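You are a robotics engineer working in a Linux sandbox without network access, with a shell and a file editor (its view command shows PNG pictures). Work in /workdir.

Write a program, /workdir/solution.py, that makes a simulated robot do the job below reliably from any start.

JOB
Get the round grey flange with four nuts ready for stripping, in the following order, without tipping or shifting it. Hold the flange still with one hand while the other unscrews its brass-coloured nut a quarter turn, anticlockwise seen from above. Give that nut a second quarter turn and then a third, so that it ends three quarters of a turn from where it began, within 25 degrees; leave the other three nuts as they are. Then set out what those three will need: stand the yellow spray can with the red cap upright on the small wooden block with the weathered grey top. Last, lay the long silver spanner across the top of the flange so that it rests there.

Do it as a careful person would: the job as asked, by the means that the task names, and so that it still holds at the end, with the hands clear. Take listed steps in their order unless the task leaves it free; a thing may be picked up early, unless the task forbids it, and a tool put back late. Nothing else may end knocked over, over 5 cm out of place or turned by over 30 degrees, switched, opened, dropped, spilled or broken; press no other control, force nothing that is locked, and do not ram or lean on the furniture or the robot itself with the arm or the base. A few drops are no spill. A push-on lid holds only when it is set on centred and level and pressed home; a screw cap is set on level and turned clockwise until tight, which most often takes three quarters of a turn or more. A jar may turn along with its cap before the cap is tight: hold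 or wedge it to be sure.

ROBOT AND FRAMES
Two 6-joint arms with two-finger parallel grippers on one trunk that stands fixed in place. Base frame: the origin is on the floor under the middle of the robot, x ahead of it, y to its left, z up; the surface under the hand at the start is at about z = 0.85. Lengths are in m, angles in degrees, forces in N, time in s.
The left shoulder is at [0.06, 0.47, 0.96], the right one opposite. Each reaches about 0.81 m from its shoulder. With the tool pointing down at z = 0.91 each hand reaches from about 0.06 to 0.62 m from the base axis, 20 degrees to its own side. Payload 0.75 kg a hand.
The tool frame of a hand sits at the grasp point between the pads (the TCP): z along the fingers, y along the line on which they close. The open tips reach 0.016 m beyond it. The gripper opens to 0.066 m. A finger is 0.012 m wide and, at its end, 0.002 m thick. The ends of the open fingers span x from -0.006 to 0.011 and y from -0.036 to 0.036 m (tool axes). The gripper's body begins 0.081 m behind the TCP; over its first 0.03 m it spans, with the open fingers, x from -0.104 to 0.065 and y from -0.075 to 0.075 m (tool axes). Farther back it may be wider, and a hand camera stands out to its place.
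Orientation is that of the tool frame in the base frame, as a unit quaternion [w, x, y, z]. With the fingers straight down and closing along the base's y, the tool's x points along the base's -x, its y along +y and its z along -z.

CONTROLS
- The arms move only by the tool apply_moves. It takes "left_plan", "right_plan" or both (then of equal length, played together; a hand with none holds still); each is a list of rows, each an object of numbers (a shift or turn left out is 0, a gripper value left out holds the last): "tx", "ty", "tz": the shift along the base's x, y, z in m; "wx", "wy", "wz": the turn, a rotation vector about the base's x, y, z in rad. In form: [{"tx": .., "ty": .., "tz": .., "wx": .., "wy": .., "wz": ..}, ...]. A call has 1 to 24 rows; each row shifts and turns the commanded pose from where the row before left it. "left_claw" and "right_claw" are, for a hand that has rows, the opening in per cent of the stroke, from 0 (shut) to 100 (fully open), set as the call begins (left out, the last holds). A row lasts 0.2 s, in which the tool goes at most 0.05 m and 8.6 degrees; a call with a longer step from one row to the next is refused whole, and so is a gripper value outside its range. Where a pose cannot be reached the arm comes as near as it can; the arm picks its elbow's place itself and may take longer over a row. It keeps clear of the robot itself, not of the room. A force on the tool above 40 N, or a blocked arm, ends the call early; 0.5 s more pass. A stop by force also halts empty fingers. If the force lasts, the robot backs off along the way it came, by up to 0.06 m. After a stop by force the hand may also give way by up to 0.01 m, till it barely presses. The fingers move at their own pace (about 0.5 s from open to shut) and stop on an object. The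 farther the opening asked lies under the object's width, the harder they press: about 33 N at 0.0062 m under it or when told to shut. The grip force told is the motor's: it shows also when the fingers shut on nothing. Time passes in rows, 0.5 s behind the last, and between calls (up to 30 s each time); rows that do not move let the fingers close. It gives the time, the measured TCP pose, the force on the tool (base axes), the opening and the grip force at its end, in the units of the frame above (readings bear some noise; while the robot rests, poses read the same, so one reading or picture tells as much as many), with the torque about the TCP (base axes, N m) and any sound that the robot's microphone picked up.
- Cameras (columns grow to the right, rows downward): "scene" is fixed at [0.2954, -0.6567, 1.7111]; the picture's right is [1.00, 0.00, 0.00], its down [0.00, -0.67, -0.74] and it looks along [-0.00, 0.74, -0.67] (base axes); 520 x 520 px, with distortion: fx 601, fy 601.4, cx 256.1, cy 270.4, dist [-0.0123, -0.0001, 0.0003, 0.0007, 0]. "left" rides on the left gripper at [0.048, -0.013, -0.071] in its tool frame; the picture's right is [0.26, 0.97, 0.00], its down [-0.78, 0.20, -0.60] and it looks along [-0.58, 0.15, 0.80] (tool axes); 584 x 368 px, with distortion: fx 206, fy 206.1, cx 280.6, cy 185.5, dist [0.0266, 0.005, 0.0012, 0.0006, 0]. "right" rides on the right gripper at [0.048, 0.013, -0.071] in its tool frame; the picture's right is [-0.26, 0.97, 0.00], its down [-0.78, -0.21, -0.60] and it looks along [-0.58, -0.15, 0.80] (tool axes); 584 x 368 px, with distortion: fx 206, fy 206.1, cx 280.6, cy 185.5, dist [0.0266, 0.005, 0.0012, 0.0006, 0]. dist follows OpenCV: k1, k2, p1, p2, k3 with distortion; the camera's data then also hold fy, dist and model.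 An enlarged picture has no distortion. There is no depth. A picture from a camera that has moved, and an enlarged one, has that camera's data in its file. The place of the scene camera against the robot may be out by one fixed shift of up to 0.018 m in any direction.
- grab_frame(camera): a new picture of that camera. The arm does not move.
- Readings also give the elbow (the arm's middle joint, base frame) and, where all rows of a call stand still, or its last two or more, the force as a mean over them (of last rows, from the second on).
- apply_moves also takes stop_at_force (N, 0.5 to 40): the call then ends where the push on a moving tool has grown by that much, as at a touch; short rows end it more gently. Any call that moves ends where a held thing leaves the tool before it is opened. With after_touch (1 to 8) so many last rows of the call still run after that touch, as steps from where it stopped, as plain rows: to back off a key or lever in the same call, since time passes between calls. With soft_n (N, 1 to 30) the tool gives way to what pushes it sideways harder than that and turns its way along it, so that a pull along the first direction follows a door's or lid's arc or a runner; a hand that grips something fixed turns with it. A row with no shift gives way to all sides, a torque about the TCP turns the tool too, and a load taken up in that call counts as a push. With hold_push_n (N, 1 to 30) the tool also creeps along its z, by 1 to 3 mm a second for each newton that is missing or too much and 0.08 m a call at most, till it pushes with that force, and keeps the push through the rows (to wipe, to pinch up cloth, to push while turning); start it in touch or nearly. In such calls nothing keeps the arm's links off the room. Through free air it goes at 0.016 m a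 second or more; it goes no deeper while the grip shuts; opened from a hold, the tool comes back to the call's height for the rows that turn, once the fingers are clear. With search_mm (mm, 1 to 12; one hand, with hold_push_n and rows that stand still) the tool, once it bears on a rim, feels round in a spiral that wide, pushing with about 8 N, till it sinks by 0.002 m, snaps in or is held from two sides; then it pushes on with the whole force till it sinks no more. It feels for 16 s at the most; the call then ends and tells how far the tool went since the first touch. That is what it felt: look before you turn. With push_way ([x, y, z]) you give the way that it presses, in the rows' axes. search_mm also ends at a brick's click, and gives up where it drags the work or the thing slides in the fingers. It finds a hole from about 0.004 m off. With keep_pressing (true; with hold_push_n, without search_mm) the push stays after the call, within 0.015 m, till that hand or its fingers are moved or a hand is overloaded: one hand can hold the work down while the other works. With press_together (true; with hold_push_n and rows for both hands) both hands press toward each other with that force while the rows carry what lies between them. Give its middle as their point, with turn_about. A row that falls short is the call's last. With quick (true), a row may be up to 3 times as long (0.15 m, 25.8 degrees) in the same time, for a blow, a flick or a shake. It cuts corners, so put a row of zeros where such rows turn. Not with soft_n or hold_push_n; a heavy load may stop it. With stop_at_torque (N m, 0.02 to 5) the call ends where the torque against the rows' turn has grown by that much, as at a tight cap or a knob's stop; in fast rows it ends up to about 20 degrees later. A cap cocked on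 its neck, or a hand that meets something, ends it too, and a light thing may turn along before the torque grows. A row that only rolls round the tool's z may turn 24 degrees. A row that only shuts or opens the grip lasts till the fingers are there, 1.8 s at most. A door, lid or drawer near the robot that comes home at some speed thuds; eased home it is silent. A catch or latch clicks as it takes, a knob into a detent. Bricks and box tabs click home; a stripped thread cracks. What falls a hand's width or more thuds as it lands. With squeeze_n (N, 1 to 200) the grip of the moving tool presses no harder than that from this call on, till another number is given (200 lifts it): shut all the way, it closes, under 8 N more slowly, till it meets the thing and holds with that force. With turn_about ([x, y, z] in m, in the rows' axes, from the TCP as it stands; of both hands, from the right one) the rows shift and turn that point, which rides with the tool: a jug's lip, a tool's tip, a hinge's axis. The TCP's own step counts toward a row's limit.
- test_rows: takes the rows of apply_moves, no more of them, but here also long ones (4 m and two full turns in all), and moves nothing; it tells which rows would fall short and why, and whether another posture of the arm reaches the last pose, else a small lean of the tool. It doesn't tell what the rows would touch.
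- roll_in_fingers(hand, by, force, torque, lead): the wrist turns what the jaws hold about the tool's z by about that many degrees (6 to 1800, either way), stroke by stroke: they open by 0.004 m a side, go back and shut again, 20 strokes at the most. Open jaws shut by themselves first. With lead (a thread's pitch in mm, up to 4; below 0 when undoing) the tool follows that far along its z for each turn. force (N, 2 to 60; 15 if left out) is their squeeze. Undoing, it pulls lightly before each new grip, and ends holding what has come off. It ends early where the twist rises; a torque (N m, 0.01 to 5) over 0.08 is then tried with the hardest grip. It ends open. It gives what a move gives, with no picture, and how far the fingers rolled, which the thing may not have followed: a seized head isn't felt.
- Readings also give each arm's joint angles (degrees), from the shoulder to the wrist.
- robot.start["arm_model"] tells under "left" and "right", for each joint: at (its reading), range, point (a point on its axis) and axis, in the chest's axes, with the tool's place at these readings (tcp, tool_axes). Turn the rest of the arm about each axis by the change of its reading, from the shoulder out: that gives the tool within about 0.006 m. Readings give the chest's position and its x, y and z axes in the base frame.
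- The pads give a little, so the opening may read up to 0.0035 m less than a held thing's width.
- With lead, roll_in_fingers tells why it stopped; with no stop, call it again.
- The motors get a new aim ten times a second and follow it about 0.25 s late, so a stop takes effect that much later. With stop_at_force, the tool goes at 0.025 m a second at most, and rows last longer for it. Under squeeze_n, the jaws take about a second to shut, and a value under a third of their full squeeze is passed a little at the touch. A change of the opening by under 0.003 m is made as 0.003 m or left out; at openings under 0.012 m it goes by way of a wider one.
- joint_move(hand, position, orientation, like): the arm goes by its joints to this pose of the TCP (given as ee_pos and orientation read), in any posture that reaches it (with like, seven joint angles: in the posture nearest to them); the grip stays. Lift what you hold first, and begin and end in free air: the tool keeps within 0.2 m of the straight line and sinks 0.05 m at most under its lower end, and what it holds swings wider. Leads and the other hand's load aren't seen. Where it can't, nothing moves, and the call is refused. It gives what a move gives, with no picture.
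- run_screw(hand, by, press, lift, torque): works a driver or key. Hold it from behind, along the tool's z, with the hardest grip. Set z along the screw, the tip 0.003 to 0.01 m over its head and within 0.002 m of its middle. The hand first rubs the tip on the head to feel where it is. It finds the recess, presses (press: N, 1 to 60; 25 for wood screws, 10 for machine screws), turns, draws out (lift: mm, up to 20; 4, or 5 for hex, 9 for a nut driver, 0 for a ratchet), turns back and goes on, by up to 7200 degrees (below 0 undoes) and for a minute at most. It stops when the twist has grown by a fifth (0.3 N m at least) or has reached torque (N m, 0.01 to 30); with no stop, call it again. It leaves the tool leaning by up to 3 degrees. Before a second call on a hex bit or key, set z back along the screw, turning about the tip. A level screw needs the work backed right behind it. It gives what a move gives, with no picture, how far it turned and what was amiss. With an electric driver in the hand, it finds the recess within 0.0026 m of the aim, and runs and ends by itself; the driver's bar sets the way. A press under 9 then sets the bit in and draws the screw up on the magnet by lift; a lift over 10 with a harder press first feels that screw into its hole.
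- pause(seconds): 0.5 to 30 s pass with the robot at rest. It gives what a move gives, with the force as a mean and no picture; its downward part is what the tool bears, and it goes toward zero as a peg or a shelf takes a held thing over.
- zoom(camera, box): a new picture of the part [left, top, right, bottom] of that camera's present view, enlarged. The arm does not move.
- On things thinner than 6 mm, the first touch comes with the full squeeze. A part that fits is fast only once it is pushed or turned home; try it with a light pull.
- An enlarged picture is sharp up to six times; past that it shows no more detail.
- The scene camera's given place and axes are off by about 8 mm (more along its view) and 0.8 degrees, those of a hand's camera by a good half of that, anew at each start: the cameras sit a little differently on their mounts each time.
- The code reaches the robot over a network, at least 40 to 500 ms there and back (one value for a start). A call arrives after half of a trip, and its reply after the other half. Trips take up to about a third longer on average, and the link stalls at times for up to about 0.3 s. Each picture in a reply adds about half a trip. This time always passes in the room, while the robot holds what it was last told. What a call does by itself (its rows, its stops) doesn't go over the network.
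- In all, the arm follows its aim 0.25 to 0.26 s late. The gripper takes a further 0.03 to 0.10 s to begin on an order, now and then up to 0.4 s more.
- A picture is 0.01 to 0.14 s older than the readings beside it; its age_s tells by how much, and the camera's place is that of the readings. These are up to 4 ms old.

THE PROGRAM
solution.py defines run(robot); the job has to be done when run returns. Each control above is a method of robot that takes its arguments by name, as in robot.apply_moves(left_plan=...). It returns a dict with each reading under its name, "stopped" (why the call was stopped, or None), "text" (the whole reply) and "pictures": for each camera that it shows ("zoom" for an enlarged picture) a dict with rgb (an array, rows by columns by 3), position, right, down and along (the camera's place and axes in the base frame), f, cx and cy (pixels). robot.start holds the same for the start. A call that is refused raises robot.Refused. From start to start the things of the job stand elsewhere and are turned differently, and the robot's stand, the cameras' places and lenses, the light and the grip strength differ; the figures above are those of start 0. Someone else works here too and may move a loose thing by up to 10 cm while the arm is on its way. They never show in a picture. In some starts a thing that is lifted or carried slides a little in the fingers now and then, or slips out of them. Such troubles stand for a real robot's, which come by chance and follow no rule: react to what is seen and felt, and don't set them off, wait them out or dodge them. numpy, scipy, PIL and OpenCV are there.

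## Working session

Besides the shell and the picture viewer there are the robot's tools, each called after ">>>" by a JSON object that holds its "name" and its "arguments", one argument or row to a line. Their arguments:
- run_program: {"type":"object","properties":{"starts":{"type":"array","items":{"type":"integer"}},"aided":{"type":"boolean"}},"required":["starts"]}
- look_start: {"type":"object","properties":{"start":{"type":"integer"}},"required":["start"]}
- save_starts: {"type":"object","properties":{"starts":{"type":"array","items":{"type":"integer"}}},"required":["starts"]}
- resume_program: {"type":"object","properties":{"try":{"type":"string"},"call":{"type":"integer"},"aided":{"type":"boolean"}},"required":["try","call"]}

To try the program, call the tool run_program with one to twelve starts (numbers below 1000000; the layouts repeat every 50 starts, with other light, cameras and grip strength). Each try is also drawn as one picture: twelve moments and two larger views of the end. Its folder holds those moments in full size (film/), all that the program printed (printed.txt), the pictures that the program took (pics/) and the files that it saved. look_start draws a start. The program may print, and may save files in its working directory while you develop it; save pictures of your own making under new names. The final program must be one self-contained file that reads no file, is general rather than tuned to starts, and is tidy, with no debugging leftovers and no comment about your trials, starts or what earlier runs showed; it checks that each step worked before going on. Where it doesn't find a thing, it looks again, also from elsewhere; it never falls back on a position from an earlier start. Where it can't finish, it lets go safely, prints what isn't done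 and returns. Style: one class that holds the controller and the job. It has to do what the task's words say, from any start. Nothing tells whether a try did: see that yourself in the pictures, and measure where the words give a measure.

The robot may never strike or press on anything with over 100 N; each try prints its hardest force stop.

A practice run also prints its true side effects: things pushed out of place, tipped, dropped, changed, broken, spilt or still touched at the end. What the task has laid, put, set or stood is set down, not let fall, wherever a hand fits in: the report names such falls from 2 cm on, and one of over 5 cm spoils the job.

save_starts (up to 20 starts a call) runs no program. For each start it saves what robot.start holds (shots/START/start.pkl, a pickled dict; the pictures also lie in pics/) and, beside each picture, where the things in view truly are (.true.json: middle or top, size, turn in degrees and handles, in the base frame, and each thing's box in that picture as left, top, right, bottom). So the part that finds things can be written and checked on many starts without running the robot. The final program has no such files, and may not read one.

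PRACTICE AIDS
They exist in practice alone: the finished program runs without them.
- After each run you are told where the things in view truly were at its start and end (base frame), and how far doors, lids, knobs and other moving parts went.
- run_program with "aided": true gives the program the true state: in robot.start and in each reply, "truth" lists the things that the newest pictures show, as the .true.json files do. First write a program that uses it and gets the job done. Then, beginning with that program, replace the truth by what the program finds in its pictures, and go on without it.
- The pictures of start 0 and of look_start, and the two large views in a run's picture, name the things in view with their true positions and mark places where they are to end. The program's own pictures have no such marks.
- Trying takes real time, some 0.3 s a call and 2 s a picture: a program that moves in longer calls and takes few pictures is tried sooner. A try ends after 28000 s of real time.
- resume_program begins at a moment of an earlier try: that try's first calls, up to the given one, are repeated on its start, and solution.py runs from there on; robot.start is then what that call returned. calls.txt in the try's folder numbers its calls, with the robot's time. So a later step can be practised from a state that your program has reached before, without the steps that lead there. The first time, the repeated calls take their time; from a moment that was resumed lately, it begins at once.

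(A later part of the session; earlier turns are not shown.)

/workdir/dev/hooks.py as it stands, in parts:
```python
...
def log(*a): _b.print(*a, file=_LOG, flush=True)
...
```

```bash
        axes = Rotation.from_quat(np.roll(self.state[hand + "_orientation"], -1)).as_matrix()
        return np.array(self.state[hand + "_ee_pos"]), axes

    def skew_at(self, hand, position):
        """The turn from the hand's read axes to its true ones; it goes round with the arm."""
        frame = turn(UP, azimuth(hand, position))
        return frame @ self.skew[hand] @ frame.T

    def as_read(self, hand, pose):
        return pose[0] - self.rise[hand] * UP, self.skew_at(hand, pose[0]).T @ pose[1]

    def pose(self, hand):
        position, axes = self.reading(hand)
        return position + self.rise[hand] * UP, self.skew_at(hand, position) @ axes

    def opening(self, hand):
        return self.state[hand + "_finger_gap"]

    def level(self, hand, seen, yaw=None):
        """Correct the hand's readings so that a thing it saw stands on the bench, with this yaw if given."""
        tcp = self.pose(hand)[0]
        fix = Rotation.from_rotvec(swing_between(seen[1][:, 2], UP)).as_matrix()
        if yaw is not None:
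            fix = turn(UP, yaw - heading(fix @ seen[1][:, 0])) @ fix
        frame = turn(UP, azimuth(hand, tcp))
        origin = tcp + fix @ (seen[0] - tcp)
        self.skew[hand] = frame.T @ fix @ frame @ self.skew[hand]
        self.rise[hand] += BENCH_Z - origin[2]
        return on_bench(origin[0], origin[1], heading(fix @ seen[1][:, 0]))

    def shift_layout(self, shift):
        self.layout = {name: shifted(pose, shift) for name, pose in self.layout.items()}
        self.camera_error["scene"] += shift

    # Moving

    def send(self, hand, steps, **options):
        """Run steps (a shift and a rotation vector each) as rows. Returns why the robot stopped, or None."""
        for first in range(0, len(steps), 24):
            batch = steps[first:first + 24]
            for step in batch:
                self.aimed_axes[hand] = Rotation.from_rotvec(step[3:]).as_matrix() @ self.aimed_axes[hand]
            rows = [dict(zip(ROW_KEYS, step.tolist())) for step in batch]
            self.state = self.robot.apply_moves(**{hand + "_plan": rows}, **options)
            if self.state["stopped"] or "out of reach" in self.state["text"]:
                self.aimed_axes[hand] = self.reading(hand)[1]
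                return self.state["stopped"] or "out of reach"
        return None

    def follow(self, hand, poses, stride):
        """Move from where the hand is through poses; the rows get shorter near full stretch."""
        steps, last = [], (self.reading(hand)[0], self.aimed_axes[hand])
        for pose in poses:
            target = self.as_read(hand, pose)
            change = np.r_[target[0] - last[0], rotvec(target[1] @ last[1].T)]
            length = min(stride, max(0.008, 0.4 * reach_slack(hand, target)))
            count = int(max(np.linalg.norm(change[:3]) / length, np.degrees(np.linalg.norm(change[3:])) / 6.5)) + 1
            steps += [change / count] * count
            last = target
        return self.send(hand, steps + [STILL])

    def settle(self, hand, pose, level=0.002, upright=0.004, tries=10):
        """Close in on a pose nearby, from above where it lies lower. Tells whether the soft joints got there."""
        for attempt in range(tries + 1):
            now = self.pose(hand)
            error = pose[0] - now[0]
            askew = np.degrees(np.linalg.norm(rotvec(self.as_read(hand, pose)[1] @ self.aimed_axes[hand].T)))
            there = np.hypot(*error[:2]) < level and abs(error[2]) < upright and askew < 1.5
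            if there or attempt == tries:
                return there
            self.follow(hand, [shifted(pose, 0.35 * max(-error[2] - upright, 0) * UP)], 0.012)

    def lift(self, hand, by, way=UP):
        """Draw the hand away by at least most of this distance, however hard it was pressing."""
        start = self.pose(hand)
        for _ in range(5):
            if (self.pose(hand)[0] - start[0]) @ way > 0.7 * by:
                break
            self.follow(hand, [within_reach(hand, shifted(start, by * way), 0.006)], 0.012)

    def travel(self, hand, pose, lowest=0.0):
        """Go to a pose in free air, over the things that are in the way."""
        name, points = self.load[hand] or (None, None)
        room = dict(without(self.layout, name), hand=self.pose(OTHER[hand]))
        for stride in (0.035, 0.015, 0.008):
            poses = route(room, hand, self.pose(hand), pose, self.opening(hand), points, lowest)
            if not self.follow(hand, poses, min(stride, 0.02) if name else stride):
                return
        raise RuntimeError(f"the {hand} arm was stopped on its way")

    def park(self, hand):
        pose = SHOULDER[hand] + 0.26 * bearing(-20) + 0.20 * UP, tool_axes(-20, 80)
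        if np.linalg.norm(pose[0] - self.pose(hand)[0]) > 0.05:
            self.travel(hand, pose)

    def grip(self, hand, gap):
        self.send(hand, [STILL], **{hand + "_claw": 100 * gap / FULL_GAP})

    def roll(self, hand, degrees):
        """Turn the wrist alone, anticlockwise seen from behind the hand."""
        count = int(abs(degrees) / 7) + 1
        step = np.r_[0, 0, 0, -np.radians(degrees) / count * self.aimed_axes[hand][:, 2]]
        self.send(hand, [step] * count + [STILL])

    def push_down(self, hand, force, inward=0.0, **options):
        """Sink until the hand bears on something with this force, slanting toward the shoulder if asked."""
        way = -UP - inward * bearing(azimuth(hand, self.pose(hand)[0]))
        for _ in range(4):
            before = self.pose(hand)[0][2]
            self.send(hand, [STILL] * 10, hold_push_n=force, push_way=(way / np.linalg.norm(way)).tolist(), **options)
            if before - self.pose(hand)[0][2] < 0.002:
                break

    # Looking

    def view(self, camera):
        return self.view_of(camera, self.robot.grab_frame(camera=camera)["pictures"][camera])

    def placed(self, camera, picture, taken_at=None):
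        """A picture with its camera's place corrected, and carried along if the hand has moved since."""
        if camera == "scene":
            return dict(picture, position=picture["position"] + self.camera_error[camera])
        then, now = taken_at or self.reading(camera), self.pose(camera)
        position = place(now, local(then, picture["position"]) + self.camera_error[camera])
        return dict(picture, position=position, **{a: now[1] @ then[1].T @ picture[a] for a in ("right", "down", "along")})

    def view_of(self, camera, picture):
        sides = () if camera == "scene" else (1, -1)
        fingers = [place(self.pose(camera), finger_corners(side, self.opening(camera))) for side in sides]
        return make_view(self.placed(camera, picture), fingers)

    def close_up(self, camera, point, radius):
        """An enlarged picture of what lies within a radius of a point."""
        whole = self.placed(camera, self.robot.start["pictures"][camera], self.start_poses.get(camera))
        height, width = whole["rgb"].shape[:2]
        depth = max((point - whole["position"]) @ whole["along"], 0.03)
        half = np.clip(radius * whole["f"] / depth, 16, height / 2)
        u, v = np.clip(project(whole, point), half, [width - half, height - half])
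        box = [int(u - half), int(v - half), int(u + half), int(v + half)]
        return self.view_of(camera, self.robot.zoom(camera=camera, box=box)["pictures"]["zoom"])

    def calibrate(self, hand, view):
        """Find the camera's true place on the hand from where the open fingers show."""
        pose, gap = self.pose(hand), self.opening(hand)
        bare = dict(view, clear=np.ones_like(view["clear"]))
        fits = [fit(bare, lambda eye: fingers_outline(gap), shifted(pose, pose[1] @ [x, y, 0]), [0.006] * 3 + [0.02] * 3, 0.005)
                for x, y in product((-0.004, 0.004), repeat=2)]
        seen, support, _ = max(fits, key=lambda result: result[1])
        if support > 0.7:
            self.camera_error[hand] = self.camera_error[hand] - local(pose, seen[0])
        return support > 0.7

    def look_from(self, hand, point, back, height, pitch):
        """Bring a hand's camera to bear on a point of the bench."""
        yaw = azimuth(hand, point)
        back = min(back, level_distance(point, SHOULDER[hand]) - 0.2)
        pose = on_bench(*point[:2])[0] - back * bearing(yaw) + height * UP, tool_axes(yaw, pitch)
        while hand_clearance(self.layout, hand, within_reach(hand, pose, 0.04), FULL_GAP) < 0.04 and pose[0][2] < 1.2:
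            pose = shifted(pose, 0.02 * UP)
        self.travel(hand, within_reach(hand, pose, 0.04))

    def survey(self, *names):
        """Find things in the scene camera's picture. Returns the names of those that don't show."""
        view, missing = self.view("scene"), []
        for name in names:
            seen = locate(view, name, (0.45, 0.0), 0.62, 0.8)
            if seen is None:
                missing.append(name)
                continue
            if name == "flange":
                near = self.close_up("scene", place(seen, [0, 0, 0.02]), 0.11)
                seen = face_brass(near, fit(near, flange_outline, seen, [0.03, 0.03, 0.03, 0.8, 0.8, 0.01], 0.003)[0])[0]
                seen = through_nut(seen, fit_nut(near, seen))
                self.camera_error["scene"][2] += BENCH_Z - seen[0][2]
                view = dict(view, position=view["position"] + (BENCH_Z - seen[0][2]) * UP)
            self.layout[name] = on_bench(*seen[0][:2], yaw_of(seen))
        self.overviews.append(view)
        return missing

    def find(self, *names):
        """Find things with the scene camera, else with the arms out of its way, else from the hands."""
        missing = self.survey(*names)
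        if missing:
            for hand in HANDS:
                self.park(hand)
            missing = self.survey(*missing)
        for hand, y in (("left", 0.35), ("left", 0.05), ("right", -0.35), ("right", -0.05)):
            if missing:
                self.look_from(hand, np.array([0.45, y]), 0.15, 0.30, 70)
                missing = [name for name in missing if self.sight(hand, name, (0.45, y), 0.35) is None]
                self.park(hand)
        require(set(missing) <= {"beam"}, f"cannot find the {' or the '.join(missing)}")

    def sight(self, hand, name, near=None, reach=0.14, slant=2.0):
        """Look for a thing with a hand's camera and enter it in the layout. Returns its pose or None."""
        view = self.view(hand)
        seen = locate(view, name, self.layout[name][0] if near is None else near, reach, slant)
        if seen is None:
            return None
        if name == "flange":
            seen = face_brass(view, seen)[0]
        self.overviews.append(view)
        self.layout[name] = on_bench(*seen[0][:2], yaw_of(seen))
        return seen

    def sight_flange(self, hand, slant):
        """The flange and its brass nut as a hand sees them, near where the layout has them."""
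        view, known = self.view(hand), self.layout["flange"]
        seen = locate(view, "flange", known[0], 0.06, slant)
        require(seen is not None, "the flange is not where it was")
        faced, clearness = face_brass(view, seen)
        if clearness < 0.3:
            faced = seen[0], seen[1] @ turn(UP, yaw_of(known) - yaw_of(seen))
        require(abs(wrap(yaw_of(faced) - yaw_of(known))) < 12, "the flange has been turned")
        nut = fit_nut(self.close_up(hand, place(faced, [BOLT_R, 0, BRASS_TOP]), 0.03), faced)
        return through_nut(faced, nut), nut

    def take_bearings(self, hand):
        """Bring a hand's readings and the layout into agreement by a look at the flange."""
        known = self.layout["flange"]
        shift = self.level(hand, self.sight_flange(hand, 4)[0], yaw_of(known))[0] - known[0]
        require(np.linalg.norm(shift) < 0.045, "the flange has been moved")
        self.shift_layout(shift)

    # The nut

    def plan_hands(self):
        """Plan both hands' places on the flange; the can is set aside if it leaves the right arm no way."""
        def room_by_can(plan):
            return hand_clearance(dict(can=self.layout["can"]), "right", compose(self.layout["flange"], plan[1]), 0.0)

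        free = plan_hold(without(self.layout, "can"))
        if room_by_can(free) < 0.05:
            self.look_at_can()
        if room_by_can(free) > 0.025:
            return free
        cramped = plan_hold(self.layout)
        if cramped[0] < free[0] + 0.3 and room_by_can(cramped) > 0.022:
            return cramped
        spot = plan_aside(self.layout, compose(self.layout["flange"], free[1]), self.overviews)
        require(spot is not None, "there is no place to set the can aside")
        self.set_can_aside(spot)
        return free

    def hold_flange(self, hold):
        """Press the right hand's fingertips on the flange at this pose in its frame."""
        self.grip("right", 0.0)
        self.travel("right", within_reach("right", shifted(compose(self.layout["flange"], hold), 0.065 * UP), 0.008))
        for height in (0.05, 0.025):
            self.settle("right", shifted(compose(self.layout["flange"], hold), height * UP), 0.004, 0.008, 4)
            known = self.layout["flange"]
            seen, support, _ = fit(self.view("right"), flange_outline, known, [0.012, 0.012, 0.008, 2, 2, 0.01], 0.008)
            if height > 0.03:
                require(support > 0.45, "the flange is not under the right hand")
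            if support > 0.45:
                self.shift_layout(self.level("right", seen)[0] - known[0])
        target = compose(self.layout["flange"], hold)
        self.settle("right", shifted(target, 0.015 * UP), 0.003, 0.008, 5)
        self.push_down("right", HOLD_FORCE, 0.2, keep_pressing=True)
        miss = self.pose("right")[0] - target[0]
        require(abs(miss[2]) < 0.006 and np.hypot(*miss[:2]) < 0.015, "the right hand missed the flange's top")

    def count_turn(self, nut):
        """Add up the nut's turn from where its corners point; they repeat every 60 degrees."""
        pose, support = nut
        require(support > 0.55, "the brass nut does not show clearly")
        corner = yaw_of(pose) - yaw_of(self.layout["flange"])
        if self.corner is not None:
            self.turned += self.unseen_stroke / 2 + wrap(corner - self.corner - self.unseen_stroke / 2, 60)
        self.corner, self.unseen_stroke = corner, 0.0

    def check_nut_from_above(self):
        seen, (nut, support) = self.sight_flange("left", 2)
        self.layout["flange"] = self.level("left", seen, yaw_of(self.layout["flange"]))
        self.count_turn((compose(self.layout["flange"], relative(seen, nut)), support))

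    def check_nut_between_fingers(self):
        """Measure the nut from close by. Tells whether it showed well enough."""
        flange = self.layout["flange"]
        nut, support = fit_nut(self.close_up("left", place(flange, [BOLT_R, 0, BRASS_TOP]), 0.025), flange)
        if support > 0.7:
            self.layout["flange"] = shifted(flange, (nut[0] - place(flange, [BOLT_R, 0, 0])) * [1, 1, 0])
            self.count_turn((nut, support))
        return support > 0.7

    def stroke(self, lean, first, most):
        """Take the nut by two flats and turn it by at most this much, within the wrist's free sector."""
        def flats():
            return first + (self.corner + yaw_of(self.layout["flange"]) - first + 3) % 60 - 3

        def at_nut(yaw):
            return nut_pose(self.layout["flange"], yaw, lean)

        now, yaw = self.pose("left"), flats()
        if np.linalg.norm(now[0] - at_nut(yaw)[0]) > 0.012 or abs(wrap(yaw_of(now) - yaw_of(at_nut(yaw)))) > 10:
            self.rise_off_nut()
            self.settle("left", backed(at_nut(yaw), NUT_HOVER), 0.004, 0.008, 4)
            self.check_nut_from_above()
            yaw += wrap(flats() - yaw, 60)
            self.settle("left", backed(at_nut(yaw), NUT_HOVER - 0.008), 0.003, 0.009, 4)
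            self.settle("left", at_nut(yaw))
            self.check_nut_between_fingers()
        if not self.settle("left", at_nut(yaw), 0.003, 0.0045):
            return
        self.grip("left", 0.0)
        if abs(self.opening("left") - NUT_FLATS) < 0.0035:
            self.unseen_stroke = min(most, LONGEST_STROKE, first + STROKE_ROOM - 3 - yaw)
            self.roll("left", self.unseen_stroke)
        self.grip("left", NUT_GAP)
        if not self.check_nut_between_fingers():
            self.rise_off_nut()
            self.check_nut_from_above()

    def rise_off_nut(self):
        now = self.pose("left")
        missing = BENCH_Z + STUD_TOP + TIP_Z + 0.014 - now[0][2]
        if missing > 0:
            self.lift("left", missing + 0.003, -now[1][:, 2])

    def turn_nut(self):
        self.find(*THINGS)
        self.park("right")
        self.look_from("left", self.layout["flange"][0], 0.07, 0.17, 78)
        self.survey(*THINGS)
        self.take_bearings("left")
        self.overviews.append(self.view("left"))
        self.park("left")
        self.look_from("right", self.layout["flange"][0], 0.13, 0.17, 60)
        self.take_bearings("right")
        _, hold, lean, first = self.plan_hands()
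        self.hold_flange(hold)
        pressing = self.pose("right")[0]
        self.grip("left", NUT_GAP)
        above = backed(nut_pose(self.layout["flange"], first + STROKE_ROOM / 3, lean), 0.10)
        self.travel("left", within_reach("left", above))
        self.check_nut_from_above()
        for goal in (90, 180, 270):
            for _ in range(12):
                if self.turned > goal - 4:
                    break
                require(np.linalg.norm(self.pose("right")[0] - pressing) < 0.008, "the right hand has lost its hold")
                self.stroke(lean, first, goal - self.turned)
            require(abs(self.turned - goal) < 12 or goal < min(self.turned, 270), "the nut does not follow the fingers")
        self.rise_off_nut()
        self.settle("left", within_reach("left", above), 0.01, 0.02, 3)
        self.check_nut_from_above()
        require(abs(self.turned - 270) < 15, "the nut is not at three quarters of a turn")
        self.withdraw()

    # The can

    def look_at_can(self):
        self.look_from("right", self.layout["can"][0], 0.09, 0.30, 70)
        require(self.sight("right", "can") is not None, "the can is not where it was")

    def holds(self, hand):
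        width = dict(can=2 * CAP_R, spanner=SPANNER_W)[self.load[hand][0]]
        if abs(self.opening(hand) - width + 0.001) > 0.0045:
            self.load[hand] = None
        return self.load[hand] is not None

    def pick_can(self, destination, height):
        """Take the can by its cap, steeply but so that the arm reaches the destination, and raise it this high."""
        pitch = next((p for p in (55, 45, 35) if reach_slack("right", cap_pose(destination + 0.03 * UP, p)) > 0.045), 25)
        self.grip("right", FULL_GAP)
        self.look_at_can()
        self.travel("right", backed(cap_pose(self.layout["can"][0], pitch), 0.085))
        self.settle("right", backed(cap_pose(self.layout["can"][0], pitch), 0.07), 0.004, 0.008, 4)
        seen, support, _ = fit(self.view("right"), can_outline, self.layout["can"], [0.01, 0.01, 0.006, 1, 1, 0.01], 0.008)
        require(support > 0.4, "the can is not before the fingers")
        foot = place(seen, [0, 0, CAP_GRIP_Z]) - CAP_GRIP_Z * UP
        for back in (0.05, 0.0):
            there = self.settle("right", backed(cap_pose(foot, pitch), back), 0.003, 0.006, 6)
        require(there, "the right hand does not get round the can's cap")
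        self.grip("right", 0.0)
        self.load["right"] = "can", local(self.pose("right"), foot + CAN_POINTS)
        require(self.holds("right"), "the fingers missed the can")
        grip = relative((foot, turn(UP, azimuth("right", foot))), self.pose("right"))
        self.settle("right", shifted(self.pose("right"), height * UP), 0.008, 0.008, 5)
        require(self.holds("right"), "the can slipped out")
        return grip

    def carry_can(self, grip, foot):
        """Bring the can's foot here, the hand keeping its grip."""
        pose = compose((foot, turn(UP, azimuth("right", foot))), grip)
        require(reach_slack("right", pose) > 0.01, "the can's place is out of reach")
        self.travel("right", pose)
        self.settle("right", pose, 0.004, 0.008, 3)
        require(self.holds("right"), "the can slipped out")

    def put_down(self, hand):
        """Lower what the hand holds until it is borne, let go and draw the fingers clear."""
        name, points = self.load[hand]
        self.push_down(hand, 2)
        foot = place(self.pose(hand), points).mean(axis=0)
        self.grip(hand, FULL_GAP if name == "can" else SPANNER_GAP - 0.008)
        self.load[hand] = None
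        if name == "can":
            self.layout[name] = foot - CAN_POINTS.mean(axis=0), np.eye(3)
        self.lift(hand, 0.09, -self.pose(hand)[1][:, 2])

    def set_can_aside(self, spot):
        grip = self.pick_can(spot, 0.03)
        self.carry_can(grip, spot + 0.03 * UP)
        self.put_down("right")
        self.look_at_can()

    def sight_can_over_block(self, height):
        """The carried can as the left hand's camera sees it; the block is measured anew in the same picture."""
        view, known = self.view("left"), self.layout["block"]
        block = locate(view, "block", known[0], 0.14, 2)
        can = locate(view, "can", self.pose("right")[0], 0.05, 4, height)
        require(block is not None and can is not None, "the can and the block do not show")
        self.layout["block"] = on_bench(*block[0][:2], yaw_of(block))
        return shifted(can, (BENCH_Z - block[0][2]) * UP)

    def stand_can(self):
        self.find("can", "block")
        self.grip("left", FULL_GAP)
        self.look_from("left", self.layout["block"][0], 0.19, 0.21, 60)
        require(self.sight("left", "block") is not None, "the block is not where it was")
        top = BLOCK[2]
        grip = self.pick_can(self.layout["block"][0] + top * UP, top + 0.03)
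        require(self.sight("left", "block") is not None, "the block is not where it was")
        self.carry_can(grip, self.layout["block"][0] + (top + 0.03) * UP)
        for height in (0.03, 0.015, 0.012, 0.012, 0.012):
            can = self.sight_can_over_block(self.pose("right")[0][2] - grip[0][2] - BENCH_Z)
            miss = self.layout["block"][0] + (top + height) * UP - can[0]
            if height < 0.02 and np.hypot(*miss[:2]) < 0.005 and tilt_of(can) < 3:
                break
            upright = nudged(can, np.r_[miss, swing_between(can[1][:, 2], UP)])
            self.settle("right", compose(upright, relative(can, self.pose("right"))), 0.003, 0.006, 5)
            require(self.holds("right"), "the can slipped out")
        require(np.hypot(*miss[:2]) < 0.012, "the can does not get over the block")
        self.put_down("right")
        can = locate(self.view("left"), "can", self.layout["block"][0], 0.06, 2, top)
        require(can is not None and level_distance(can[0], self.layout["block"][0]) < 0.025, "the can is not on the block")
        self.layout["can"] = on_bench(*can[0][:2])[0] + top * UP, np.eye(3)
        self.withdraw()

    # The spanner

    def pick_spanner(self):
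        """Take the spanner by its middle. Returns the hand's pose in the spanner's frame."""
        self.grip("left", FULL_GAP)
        self.look_from("left", self.layout["spanner"][0], 0.06, 0.20, 80)
        require(self.sight("left", "spanner") is not None, "the spanner is not where it was")
        grip = plan_spanner_grip(self.layout, self.overviews)
        self.travel("left", shifted(compose(self.layout["spanner"], grip), 0.10 * UP))
        for height in (0.09, 0.04):
            self.settle("left", shifted(compose(self.layout["spanner"], grip), height * UP), 0.004, 0.01, 3)
            seen, support, _ = fit(self.view("left"), spanner_outline, self.layout["spanner"], [0.01, 0.01, 0.005, 0.5, 1, 4], 0.007)
            require(support > 0.4, "the spanner is not under the fingers")
            self.layout["spanner"] = on_bench(*seen[0][:2], yaw_of(seen))
        self.grip("left", SPANNER_GAP)
        target = compose(self.layout["spanner"], grip)
        self.settle("left", shifted(target, 0.015 * UP), 0.003, 0.007, 5)
        self.push_down("left", 2)
        self.grip("left", 0.0)
        self.load["left"] = "spanner", local(grip, SPANNER_POINTS)
        require(self.holds("left"), "the fingers missed the spanner")
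        self.lift("left", 0.05)
        require(self.holds("left"), "the spanner slipped out")
        return grip

    def lay_spanner(self):
        self.find("flange", "spanner")
        grip = self.pick_spanner()
        laid = plan_lay(self.layout, self.overviews, grip)[1]
        across = relative(self.layout["flange"], laid)
        self.travel("left", within_reach("left", shifted(compose(laid, grip), 0.085 * UP)), BENCH_Z + 0.13)
        for height in (0.06, 0.015):
            require(self.holds("left"), "the spanner slipped out")
            self.layout["flange"] = self.level("left", self.sight_flange("left", 2)[0])
            laid = compose(self.layout["flange"], across)
            self.settle("left", shifted(compose(laid, grip), height * UP), 0.003, 0.007, 5)
        require(self.holds("left"), "the spanner slipped out")
        self.put_down("left")
        self.withdraw()
        flange = self.layout["flange"]
        seen = locate(self.close_up("scene", flange[0] + FLANGE_H * UP, 0.17), "spanner", flange[0], 0.05, 0.8, FLANGE_H)
        require(seen is not None and level_distance(seen[0], flange[0]) < 0.035, "the spanner is not across the flange")

    # The job

    def withdraw(self):
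        """Set down what is held, free the fingers and park both hands."""
        for hand in HANDS:
            if self.load[hand] and self.holds(hand):
                self.put_down(hand)
            if hand == "left" and self.opening(hand) < NUT_GAP - 0.005:
                self.grip(hand, NUT_GAP)
            if self.pose(hand)[0][2] < BENCH_Z + 0.11:
                self.lift(hand, 0.08, -self.pose(hand)[1][:, 2] if hand == "left" else UP)
            self.park(hand)
            if self.opening(hand) < FULL_GAP - 0.003:
                self.grip(hand, FULL_GAP)

    def attempt(self, step):
        for _ in range(ATTEMPTS):
            try:
                step()
                return True
            except (RuntimeError, self.robot.Refused) as trouble:
                print(f"Trouble: {trouble}.")
            try:
                self.withdraw()
            except (RuntimeError, self.robot.Refused) as trouble:
                print(f"Trouble while withdrawing: {trouble}.")
        return False

    def run(self):
        for hand in HANDS:
            self.calibrate(hand, self.view_of(hand, self.robot.start["pictures"][hand]))
        steps = [(self.turn_nut, "turning the brass nut"), (self.stand_can, "standing the can on the block"),
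                 (self.lay_spanner, "laying the spanner across the flange")]
        for index, (step, _) in enumerate(steps):
            if not self.attempt(step):
                print("Not done: " + ", ".join(what for _, what in steps[index:]) + ".")
                return
        print(f"Done: the nut is turned by {self.turned:.0f} degrees, the can and the spanner are set out.")


def run(robot):
    FlangeJob(robot).run()
E
python3 - <<'E'
p='/workdir/dev/hooks.py'; s=open(p).read()
s=s.replace("if _n in ('locate', 'face_brass', 'fit_nut') or _n.startswith('plan_')","if _n in ('locate', 'face_brass', 'fit_nut', 'plan_hold', 'plan_aside', 'plan_spanner_grip')")
s=s.replace("('sight', 'calibrate', 'settle', 'check', 'level')","('calibrate', 'settle', 'level', 'sight_can')")
s+='''def print(*a): _b.print(*a); log('!!!', *a)
_count = FlangeJob.count_turn
def count_turn(self, nut):
    _count(self, nut); t = self.robot.truth.get('brass flange nut', {}).get('now')
    log(f'  = turned {self.turned:.1f} truth', t and round(t - 1080, 1), 'nut in tool', mm(local(self.pose('left'), place(nut[0], [0, 0, BRASS_TOP]))))
FlangeJob.count_turn = count_turn
def announce(name):
    f = getattr(FlangeJob, name)
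    def g(*a, **k):
        log('==', name); return f(*a, **k)
    setattr(FlangeJob, name, g)
for _n in ('turn_nut', 'hold_flange', 'stroke', 'pick_can', 'carry_can', 'put_down', 'stand_can', 'pick_spanner', 'lay_spanner', 'withdraw'): announce(_n)
_fit = fit
import sys as _sys
def fit(*a):
    r = _fit(*a)
    if _sys._getframe(1).f_locals.get('self') is not None and _sys._getframe(1).f_code.co_name not in ('<listcomp>', 'calibrate'): log('  > fit', fmt(r), 'moved', mm(r[0][0] - a[2][0]))
    return r
'''
open(p,'w').write(s)
E
cat > dev/full.py <<'E'
def run(robot):
    dev_job(robot).run()
E
python3 dev/mk.py full.py; OMP_NUM_THREADS=1 python3 dev/t_plan.py 6 7 11 14 17 26 2>&1 | cut -c1-170
```

```text
 6 cost  2.27 spot   42 r 0.070 slant -25 pitch 39 roll   9 slack  29 beam  15 blk  15 can  49 nuts 25 hands  10 | yaw   -6 lean 22 slack 37 31s
 7 cost  0.97 spot  -52 r 0.070 slant -35 pitch 27 roll -24 slack  13 beam  60 blk  56 can 155 nuts 26 hands  21 | yaw  -59 lean 16 slack 19 31s
11 cost  2.06 spot  164 r 0.070 slant  -4 pitch 21 roll -45 slack   3 beam  20 blk  24 can  83 nuts  9 hands  90 | yaw  -34 lean  0 slack 49 31s
14 cost  4.83 spot  -20 r 0.070 slant -28 pitch 22 roll -45 slack   9 beam  37 blk  36 can   3 nuts 13 hands  10 | yaw  -62 lean 15 slack 25 31s
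-- cost  1.80 spot  -33 r 0.070 slant -19 pitch 24 roll -42 slack  12 beam  31 blk  48 can  -7 nuts 20 hands  13 | yaw  -60 lean 20 slack 19
17 cost  1.20 spot  -63 r 0.070 slant -40 pitch 24 roll  -2 slack  38 beam 118 blk  22 can 125 nuts 15 hands  25 | yaw   -8 lean 23 slack 12 30s
26 cost  1.19 spot  -64 r 0.065 slant   0 pitch 35 roll  67 slack  11 beam  13 blk  13 can  13 nuts 14 hands  25 | yaw   35 lean 18 slack 23 32s
-- cost  1.05 spot  -64 r 0.066 slant  12 pitch 32 roll -18 slack  11 beam  13 blk  13 can  -4 nuts 10 hands  32 | yaw   30 lean 17 slack 26
```

>>> {"name": "run_program", "arguments": {
  "starts": [1,2,7],
  "aided": true
}}

```text
start 1: the program ran to its end; ended at 389 s after 244 calls; force stops 0; side effects: aerosol tipped; aerosol was dropped, not set down; picture: runs/011_start1/film.png
truly, at the start (base frame, m): bolted pipe flange middle [0.533, 0.185, 0.867], turned -87.0 degrees; brass flange nut middle [0.569, 0.225, 0.896], turned to 1080.0 degrees (shut 0.0, open 1440.0); rust remover middle [0.421, -0.227, 0.967], turned 75.0 degrees; weathered block middle [0.294, -0.062, 0.87], turned -178.0 degrees; bench spanner middle [0.36, 0.46, 0.853], turned 115.0 degrees; zinc flange nut middle [0.493, 0.221, 0.891], turned to -0.0 degrees (shut 0.0, open 1440.0); nut collar middle [0.493, 0.221, 0.885], slid to -0.0 (shut -0.001, open 0.009); black flange nut middle [0.497, 0.145, 0.891], turned to -0.0 degrees (shut 0.0, open 1440.0); outer nail middle [0.54, -0.03, 0.93], slid to 0.0 (shut 0.0, open 0.03); inner nail middle [0.54, -0.1, 0.93], slid to 0.0 (shut 0.0, open 0.03); nut collar middle [0.569, 0.225, 0.89], slid to 0.0053 (shut -0.001, open 0.009); bracket with rivet middle [0.53, 0.39, 0.885],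 turned 90.0 degrees; rusty flange nut middle [0.573, 0.149, 0.891], turned to -0.0 degrees (shut 0.0, open 1440.0); pine trial beam middle [0.54, -0.19, 0.885], turned 90.0 degrees; second brass screw middle [0.54, -0.27, 0.931], slid to 0.0 (shut 0.0, open 0.029); first brass screw middle [0.54, -0.35, 0.931], slid to 0.0 (shut 0.0, open 0.029)
truly, at the end (base frame, m): bolted pipe flange middle [0.533, 0.185, 0.867], turned -87.0 degrees; brass flange nut middle [0.569, 0.225, 0.898], turned to 1348.8 degrees (shut 0.0, open 1440.0); rust remover middle [0.269, 0.113, 0.88], turned 180.0 degrees; weathered block middle [0.294, -0.062, 0.87], turned -178.0 degrees; bench spanner middle [0.36, 0.46, 0.853], turned 115.0 degrees; impact wrench socket middle [0.568, -0.622, 1.087], turned to 0.0 degrees (shut 0.0, open 360.0); impact driver chuck middle [0.606, -0.732, 1.087], turned to 0.0 degrees (shut 0.0, open 360.0); trigger middle [0.641, -0.516, 1.029], slid to -0.0 (shut 0.0, open 0.008); zinc flange nut middle [0.493, 0.221, 0.891], turned to -0.0 degrees (shut 0.0, open 1440.0); trigger middle [0.641, -0.624, 1.029], slid to -0.0 (shut 0.0, open 0.008); nut collar middle [0.493, 0.221, 0.885], slid to -0.0 (shut -0.001, open 0.009); bracket with rivet middle [0.53, 0.39, 0.885], turned 90.0 degrees; first brass screw middle [0.54, -0.35, 0.931], slid to 0.0 (shut 0.0, open 0.029); impact wrench middle [0.666, -0.625, 1.019], turned 178.0 degrees; cordless riveter middle [0.65, -0.515, 1.012], turned -179.0 degrees; trigger middle [0.641, -0.734, 1.029], slid to -0.0 (shut 0.0, open 0.008)
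truly, parts that move: brass flange nut turns from 0 (shut) to 1440 (open) degrees: 1080 at the start, 1078.7 to 1348.8 on the way, 1348.8 at the end; zinc flange nut turns from 0 (shut) to 1440 (open) degrees: -0 at the start, -0 to -0 on the way, -0 at the end; nut collar slides from -1 (shut) to 9 (open) mm: -0 at the start, -0 to 6.6 on the way, -0 at the end; black flange nut turns from 0 (shut) to 1440 (open) degrees: -0 at the start, -0 to -0 on the way, -0 at the end; outer nail slides from 0 (shut) to 30 (open) mm: 0 at the start, 0 to 0 on the way, 0 at the end; inner nail slides from 0 (shut) to 30 (open) mm: 0 at the start, 0 to 0 on the way, 0 at the end; rusty flange nut turns from 0 (shut) to 1440 (open) degrees: -0 at the start, -0 to -0 on the way, -0 at the end; second brass screw slides from 0 (shut) to 29 (open) mm: 0 at the start, 0 to 0 on the way, 0 at the end
Trouble: the can is not before the fingers.
Trouble: the can does not get over the block.
Trouble: cannot find the can.
Trouble: cannot find the can.
Trouble: cannot find the can.
Not done: standing the can on the block, laying the spanner across the flange.

start 2: the program ran to its end; ended at 456 s after 256 calls; force stops 0; side effects: none; picture: runs/011_start2/film.png
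truly, at the start (base frame, m): bolted pipe flange middle [0.49, 0.148, 0.867], turned -120.0 degrees; brass flange nut middle [0.542, 0.162, 0.896], turned to 1080.0 degrees (shut 0.0, open 1440.0); rust remover middle [0.335, -0.303, 0.967], turned -4.0 degrees; weathered block middle [0.262, -0.039, 0.87], turned -119.0 degrees; bench spanner middle [0.304, 0.401, 0.853], turned 50.0 degrees; black flange nut middle [0.438, 0.134, 0.891], turned to -0.0 degrees (shut 0.0, open 1440.0); nut collar middle [0.438, 0.134, 0.885], slid to -0.0 (shut -0.001, open 0.009); zinc flange nut middle [0.476, 0.2, 0.891], turned to -0.0 degrees (shut 0.0, open 1440.0); nut collar middle [0.476, 0.2, 0.885], slid to -0.0 (shut -0.001, open 0.009); outer nail middle [0.54, -0.03, 0.93], slid to 0.0 (shut 0.0, open 0.03); inner nail middle [0.54, -0.1, 0.93], slid to 0.0 (shut 0.0, open 0.03); rusty flange nut middle [0.504, 0.096, 0.891], turned to -0.0 degrees (shut 0.0, open 1440.0); nut collar middle [0.504, 0.096, 0.885], slid to -0.0 (shut -0.001, open 0.009); nut collar middle [0.542, 0.162, 0.89], slid to 0.0053 (shut -0.001, open 0.009); black screw middle [0.54, -0.19, 0.902], slid to 0.029 (shut 0.0, open 0.029); pine trial beam middle [0.54, -0.19, 0.885], turned 90.0 degrees
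truly, at the end (base frame, m): bolted pipe flange middle [0.486, 0.151, 0.867], turned -117.0 degrees; brass flange nut middle [0.537, 0.167, 0.898], turned to 1347.1 degrees (shut 0.0, open 1440.0); rust remover middle [0.259, -0.041, 1.008], turned 30.0 degrees; weathered block middle [0.262, -0.039, 0.87], turned -119.0 degrees; bench spanner middle [0.498, 0.147, 0.887], turned -27.0 degrees; impact wrench socket middle [0.568, -0.622, 1.087], turned to 0.0 degrees (shut 0.0, open 360.0); impact driver chuck middle [0.606, -0.732, 1.087], turned to 0.0 degrees (shut 0.0, open 360.0); zinc flange nut middle [0.469, 0.202, 0.891], turned to -0.0 degrees (shut 0.0, open 1440.0); nut collar middle [0.469, 0.202, 0.885], slid to -0.0 (shut -0.001, open 0.009); trigger middle [0.641, -0.516, 1.029], slid to -0.0 (shut 0.0, open 0.008); bracket with rivet middle [0.53, 0.39, 0.885], turned 90.0 degrees; trigger middle [0.641, -0.624, 1.029], slid to -0.0 (shut 0.0, open 0.008); black flange nut middle [0.435, 0.134, 0.891], turned to -0.0 degrees (shut 0.0, open 1440.0); nut collar middle [0.435, 0.134, 0.885], slid to -0.0 (shut -0.001, open 0.009); impact wrench middle [0.666, -0.625, 1.019], turned 178.0 degrees; first brass screw middle [0.54, -0.35, 0.931], slid to 0.0 (shut 0.0, open 0.029)
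truly, parts that move: brass flange nut turns from 0 (shut) to 1440 (open) degrees: 1080 at the start, 1080 to 1347.1 on the way, 1347.1 at the end; black flange nut turns from 0 (shut) to 1440 (open) degrees: -0 at the start, -0 to -0 on the way, -0 at the end; nut collar slides from -1 (shut) to 9 (open) mm: -0 at the start, -0 to 6.5 on the way, -0 at the end; zinc flange nut turns from 0 (shut) to 1440 (open) degrees: -0 at the start, -0 to -0 on the way, -0 at the end; outer nail slides from 0 (shut) to 30 (open) mm: 0 at the start, 0 to 0 on the way, 0 at the end; inner nail slides from 0 (shut) to 30 (open) mm: 0 at the start, 0 to 0 on the way, 0 at the end; rusty flange nut turns from 0 (shut) to 1440 (open) degrees: -0 at the start, -0 to -0 on the way, -0 at the end; black screw slides from 0 (shut) to 29 (open) mm: 29 at the start, 29 to 29 on the way, 29 at the end
Trouble: the spanner is not across the flange.
Trouble: the spanner is not where it was.
Trouble: the spanner is not where it was.
Trouble: the spanner is not where it was.
Trouble: the spanner is not where it was.
Not done: laying the spanner across the flange.

start 7: the program ran to its end; ended at 395 s after 201 calls; force stops 0; side effects: none; picture: runs/011_start7/film.png
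truly, at the start (base frame, m): bolted pipe flange middle [0.553, 0.119, 0.867], turned 90.0 degrees; brass flange nut middle [0.515, 0.081, 0.896], turned to 1080.0 degrees (shut 0.0, open 1440.0); rust remover middle [0.42, -0.241, 0.967], turned -78.0 degrees; weathered block middle [0.396, -0.09, 0.87], turned -46.0 degrees; bench spanner middle [0.318, 0.364, 0.853], turned -7.0 degrees; rusty flange nut middle [0.515, 0.157, 0.891], turned to -0.0 degrees (shut 0.0, open 1440.0); inner nail middle [0.54, -0.1, 0.93], slid to 0.0 (shut 0.0, open 0.03); outer nail middle [0.54, -0.03, 0.93], slid to 0.0 (shut 0.0, open 0.03); nut collar middle [0.515, 0.081, 0.89], slid to 0.0053 (shut -0.001, open 0.009); black screw middle [0.54, -0.19, 0.902], slid to 0.029 (shut 0.0, open 0.029); pine trial beam middle [0.54, -0.19, 0.885], turned 90.0 degrees; second brass screw middle [0.54, -0.27, 0.931], slid to 0.0 (shut 0.0, open 0.029); black flange nut middle [0.591, 0.157, 0.891], turned to -0.0 degrees (shut 0.0, open 1440.0); zinc flange nut middle [0.591, 0.081, 0.891], turned to -0.0 degrees (shut 0.0, open 1440.0); bracket with rivet middle [0.53, 0.39, 0.885], turned 90.0 degrees; first brass screw middle [0.54, -0.35, 0.931], slid to 0.0 (shut 0.0, open 0.029)
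truly, at the end (base frame, m): bolted pipe flange middle [0.553, 0.119, 0.867], turned 90.0 degrees; brass flange nut middle [0.514, 0.081, 0.898], turned to 1349.4 degrees (shut 0.0, open 1440.0); rust remover middle [0.42, -0.241, 0.967], turned -78.0 degrees; weathered block middle [0.396, -0.09, 0.87], turned -46.0 degrees; bench spanner middle [0.318, 0.364, 0.853], turned -7.0 degrees; impact wrench socket middle [0.568, -0.622, 1.087], turned to 0.0 degrees (shut 0.0, open 360.0); impact driver chuck middle [0.606, -0.732, 1.087], turned to 0.0 degrees (shut 0.0, open 360.0); trigger middle [0.641, -0.516, 1.029], slid to -0.0 (shut 0.0, open 0.008); trigger middle [0.641, -0.624, 1.029], slid to -0.0 (shut 0.0, open 0.008); bracket with rivet middle [0.53, 0.39, 0.885], turned 90.0 degrees; first brass screw middle [0.54, -0.35, 0.931], slid to 0.0 (shut 0.0, open 0.029); impact wrench middle [0.666, -0.625, 1.019], turned 178.0 degrees; cordless riveter middle [0.65, -0.515, 1.012], turned -179.0 degrees; trigger middle [0.641, -0.734, 1.029], slid to -0.0 (shut 0.0, open 0.008); rusty flange nut middle [0.515, 0.157, 0.891], turned to -0.0 degrees (shut 0.0, open 1440.0); cordless drill chuck middle [0.586, -0.838, 1.087], turned to 0.0 degrees (shut 0.0, open 360.0)
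truly, parts that move: brass flange nut turns from 0 (shut) to 1440 (open) degrees: 1080 at the start, 1080 to 1349.4 on the way, 1349.4 at the end; rusty flange nut turns from 0 (shut) to 1440 (open) degrees: -0 at the start, -0 to -0 on the way, -0 at the end; inner nail slides from 0 (shut) to 30 (open) mm: 0 at the start, 0 to 0 on the way, 0 at the end; outer nail slides from 0 (shut) to 30 (open) mm: 0 at the start, 0 to 0 on the way, 0 at the end; nut collar slides from -1 (shut) to 9 (open) mm: 5.3 at the start, -0 to 6.6 on the way, -0 at the end; black screw slides from 0 (shut) to 29 (open) mm: 29 at the start, 29 to 29 on the way, 29 at the end; second brass screw slides from 0 (shut) to 29 (open) mm: 0 at the start, 0 to 0 on the way, 0 at the end; black flange nut turns from 0 (shut) to 1440 (open) degrees: -0 at the start, -0 to -0 on the way, -0 at the end
Trouble: the can is not before the fingers.
Trouble: the can is not before the fingers.
Trouble: the can is not before the fingers.
Trouble: the can is not before the fingers.
Trouble: the can is not before the fingers.
Not done: standing the can on the block, laying the spanner across the flange.
```

```bash
cd /workdir; cat > dev/sec.sh <<'E'
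#!/bin/bash
# sec.sh run from-pattern lines [skip-pattern]
awk -v p="$2" '$0 ~ p {f=1} f' runs/$1/log.txt | grep -v "${4:-zzzz}" | sed -e 's/ rot [0-9.]* / /; s/ o \[[0-9.]*\] -\?[0-9]* / /; s/ 0d err/ err/; s/\.[0-9]\([] ]\)/\1/g' | cut -c1-170 | head -$3
E
chmod +x dev/sec.sh; dev/sec.sh 011_start1 "== stand_can" 75 "^  v\|settle"; grep "= turned" runs/011_start2/log.txt | cut -c1-80
```

```text
== stand_can
  > locate (can, 0.62, 0.8) -> ([403 -225 850] yaw 0 tilt 0.5)
  > locate (block, 0.62, 0.8) -> ([284 -53 849] yaw 1 tilt 0.3)
#154 t217 L1 left_claw=100 [307 381 1170] cmd [0 0 0] err [-0 0 0] F [5 -1 1] gap 65 0N 
#155 t220 L13 [205 124 1063] cmd [-98 -260 -112] 50d err [-3 2 4] F [0 1 7] gap 65 0N 
  > locate (block, 0.14, 2) -> ([300 -62 853] yaw 4 tilt 1.4)
== pick_can
#157 t221 R1 right_claw=100 [308 -562 1195] cmd [0 0 0] err [-0 0 0] F [7 -3 7] gap 65 0N 
#158 t225 R13 [327 -276 1160] cmd [22 284 -39] 56d err [-2 1 4] F [-2 -2 3] gap 65 0N 
  > locate (can, 0.14, 2) -> ([411 -237 851] yaw 0 tilt 0.3)
#160 t228 R13 [372 -261 1127] cmd [42 11 -22] 15d err [2 3 -9] F [10 8 8] gap 65 0N 
#161 t229 R2 [375 -261 1128] cmd [5 1 -2] err [-2 -1 3] F [2 3 5] gap 65 0N 
  > fit (([412 -235 851] yaw 0 tilt 0.2), 0.2586, 0.6803) moved [1 1 1]
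!!! Trouble: the can is not before the fingers.
== withdraw
#163 t233 L13 [307 376 1151] cmd [99 256 97] 50d err [3 -4 -7] F [1 -1 -8] gap 65 0N 
#164 t236 R15 [306 -560 1163] cmd [-70 -297 37] 57d err [2 -1 -1] F [3 -0 -8] gap 65 0N 
== stand_can
  > locate (can, 0.62, 0.8) -> ([403 -225 850] yaw 0 tilt 0.4)
  > locate (block, 0.62, 0.8) -> ([284 -53 849] yaw 1 tilt 0.2)
#166 t238 L1 left_claw=100 [307 376 1152] cmd [0 0 0] err [0 0 0] F [3 -1 -4] gap 65 0N 
#167 t241 L13 [208 124 1066] cmd [-98 -255 -94] 50d err [-1 3 8] F [1 1 6] gap 65 0N 
  > locate (block, 0.14, 2) -> ([300 -61 854] yaw 4 tilt 1.2)
== pick_can
#169 t243 R1 right_claw=100 [306 -560 1165] cmd [0 0 0] err [-0 0 0] F [5 -1 -3] gap 65 0N 
#170 t246 R13 [323 -277 1161] cmd [23 283 -9] 56d err [-7 -0 5] F [-2 -4 0] gap 65 0N 
  > locate (can, 0.14, 2) -> ([432 -236 840] yaw 0 tilt 3.1)
#172 t249 R13 [393 -260 1137] cmd [68 15 -24] 16d err [2 1 0] F [0 0 6] gap 65 0N 
#173 t251 R3 [398 -257 1126] cmd [5 3 -11] err [0 -0 -0] F [-0 2 7] gap 65 0N 
  > fit (([423 -229 844] yaw 0 tilt 1.2), 0.9567, 0.6148) moved [-8 7 -6]
#175 t252 R4 [399 -242 1109] cmd [0 17 -17] 2d err [0 -1 0] F [1 -1 6] gap 65 0N 
#176 t253 R2 [399 -239 1102] cmd [-0 1 -6] err [0 1 -0] F [2 -0 7] gap 65 0N 
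#177 t255 R5 [421 -224 1072] cmd [23 14 -28] err [-1 -0 -1] F [-1 -0 5] gap 65 0N 
#178 t256 R2 [422 -223 1064] cmd [1 0 -9] err [0 0 1] F [-0 2 7] gap 65 0N 
#179 t258 R1 right_claw=0 [423 -224 1064] cmd [0 0 0] err [0 -0 -0] F [-4 -2 3] gap 54 33N 
#180 t260 R7 [422 -224 1121] cmd [0 0 70] 2d err [-0 -0 -12] F [-10 -6 -12] gap 54 33N 
#181 t261 R3 [422 -223 1137] cmd [0 0 12] err [-0 0 3] F [-12 -8 -14] gap 54 33N 
  > locate (block, 0.14, 2) -> ([300 -61 854] yaw 4 tilt 1.2)
== carry_can
#183 t266 R21 [304 -64 1138] cmd [-122 162 2] 25d err [3 -3 -1] F [-8 -13 -13] gap 54 33N 
#184 t267 R2 [300 -60 1140] cmd [-3 3 1] err [-0 0 0] F [-7 -14 -14] gap 54 33N 
  > locate (block, 0.14, 2) -> ([300 -59 856] yaw 5 tilt 2.1)
  > locate (can, 0.05, 4, 0.07017) -> ([320 -99 913] yaw 0 tilt 1.6)
  > sight_can_over_block (0.07017) -> ([320 -99 907] yaw 0 tilt 1.6)
#186 t269 R6 [275 -16 1150] cmd [-25 43 11] 2d err [0 0 -1] F [-7 -15 -15] gap 54 34N 
  > locate (block, 0.14, 2) -> ([300 -57 857] yaw 5 tilt 2.3)
  > locate (can, 0.05, 4, 0.08017) -> ([290 -53 923] yaw 0 tilt 3.5)
  > sight_can_over_block (0.08017) -> ([290 -53 915] yaw 0 tilt 3.5)
#188 t271 R2 [273 -12 1139] cmd [-1 3 -10] 3d err [-0 -0 -0] F [-7 -18 -15] gap 54 33N 
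  > locate (block, 0.14, 2) -> ([301 -63 852] yaw 4 tilt 1.7)
  > locate (can, 0.05, 4, 0.06927) -> ([281 -38 931] yaw 0 tilt 3.4)
  > sight_can_over_block (0.06927) -> ([281 -38 929] yaw 0 tilt 3.4)
#190 t273 R5 [295 -44 1108] cmd [21 -36 -19] 3d err [0 5 -12] F [9 16 5] gap 54 33N 
#191 t274 R2 [295 -48 1113] cmd [-0 -5 5] err [0 1 0] F [7 13 -2] gap 54 33N 
  > locate (block, 0.14, 2) -> ([300 -57 857] yaw 4 tilt 2.1)
  > locate (can, 0.05, 4, 0.04307) -> ([297 -69 884] yaw 0 tilt 2.4)
  > sight_can_over_block (0.04307) -> ([297 -69 877] yaw 0 tilt 2.4)
#193 t276 R4 [287 -41 1151] cmd [-7 12 24] 2d err [-1 -5 13] F [-7 -16 -15] gap 54 33N 
#194 t277 R3 [288 -35 1146] cmd [1 5 -10] err [-0 -0 5] F [1 0 4] gap 54 33N 
#195 t278 R2 [288 -34 1135] cmd [0 0 -7] err [0 0 -2] F [1 3 4] gap 54 33N 
  > locate (block, 0.14, 2) -> ([300 -57 857] yaw 4 tilt 2.2)
  > locate (can, 0.05, 4, 0.06547) -> ([307 -82 904] yaw 0 tilt 4.3)
  > sight_can_over_block (0.06547) -> ([307 -82 897] yaw 0 tilt 4.3)
#197 t280 R5 [266 -3 1133] cmd [-23 32 1] 4d err [0 -1 -3] F [-5 -14 -11] gap 54 32N 
!!! Trouble: the can does not get over the block.
== withdraw
#198 t283 L13 [308 378 1153] cmd [97 256 96] 50d err [3 -2 -5] F [1 -2 -7] gap 65 0N 
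== put_down
#199 t286 R10 hold_push_n=2 [266 -0 1112] cmd [0 0 0] err [0 2 -21] F [3 8 4] gap 54 33N 
#200 t289 R10 hold_push_n=2 [267 1 1104] cmd [0 0 0] err [1 1 -8] F [6 11 6] gap 54 33N 
#201 t291 R10 hold_push_n=2 [267 0 1104] cmd [0 0 0] err [-0 -0 0] F [1 2 -3] gap 54 33N 
#202 t292 R1 right_claw=100 [266 0 1104] cmd [0 0 0] err [-0 -0 -0] F [3 5 1] gap 65 0N 
#203 t295 R9 [243 -35 1174] cmd [-24 -39 77] 1d err [1 4 -6] F [-0 1 -8] gap 65 0N 
#204 t300 R24 [306 -568 1181] cmd [60 -523 -8] 85d err [2 -9 15] F [10 -2 6] gap 65 0N 
#205 t301 R1 [306 -568 1181] cmd [0 0 0] err [-0 -0 -0] F [8 -4 4] gap 65 0N 
  = turned 0.0 truth 0.0 nut in tool [13.1 -13.1 103.6]
  = turned 2.1 truth 0.0 nut in tool [4.4 -3.2 33.8]
  = turned 2.6 truth 0.0 nut in tool [1.8 0.2 9.7]
  = turned 21.0 truth 20.1 nut in tool [1.9 2.2 9.4]
  = turned 20.9 truth 20.1 nut in tool [-1.6 1.7 32.0]
  = turned 20.8 truth 20.1 nut in tool [1.7 0.4 9.9]
  = turned 54.8 truth 52.2 nut in tool [1.8 1.5 8.0]
  = turned 79.8 truth 79.5 nut in tool [2.0 2.4 8.2]
  = turned 85.9 truth 79.5 nut in tool [-1.3 1.4 34.4]
  = turned 81.1 truth 79.5 nut in tool [1.9 -2.1 3.8]
  = turned 94.6 truth 93.7 nut in tool [2.0 1.1 3.3]
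  = turned 125.9 truth 125.2 nut in tool [2.6 2.2 2.0]
  = turned 141.9 truth 138.9 nut in tool [4.9 -0.1 2.0]
  = turned 140.6 truth 138.9 nut in tool [-0.2 -3.8 31.8]
  = turned 139.5 truth 138.9 nut in tool [1.5 -1.8 4.9]
  = turned 174.4 truth 171.9 nut in tool [1.8 1.5 4.0]
  = turned 177.6 truth 177.5 nut in tool [1.6 1.8 4.2]
  = turned 202.7 truth 199.9 nut in tool [3.8 2.0 2.2]
  = turned 201.8 truth 199.9 nut in tool [-1.4 -0.0 35.2]
  = turned 200.1 truth 199.9 nut in tool [1.9 0.7 9.6]
  = turned 233.3 truth 234.2 nut in tool [1.9 1.9 9.1]
  = turned 264.4 truth 262.8 nut in tool [2.4 2.7 9.1]
  = turned 262.8 truth 262.8 nut in tool [0.6 -4.1 32.5]
  = turned 262.5 truth 262.8 nut in tool [0.5 -0.2 8.8]
  = turned 267.7 truth 267.1 nut in tool [0.6 1.0 7.7]
  = turned 270.6 truth 267.1 nut in tool [6.7 -1.7 96.4]
```

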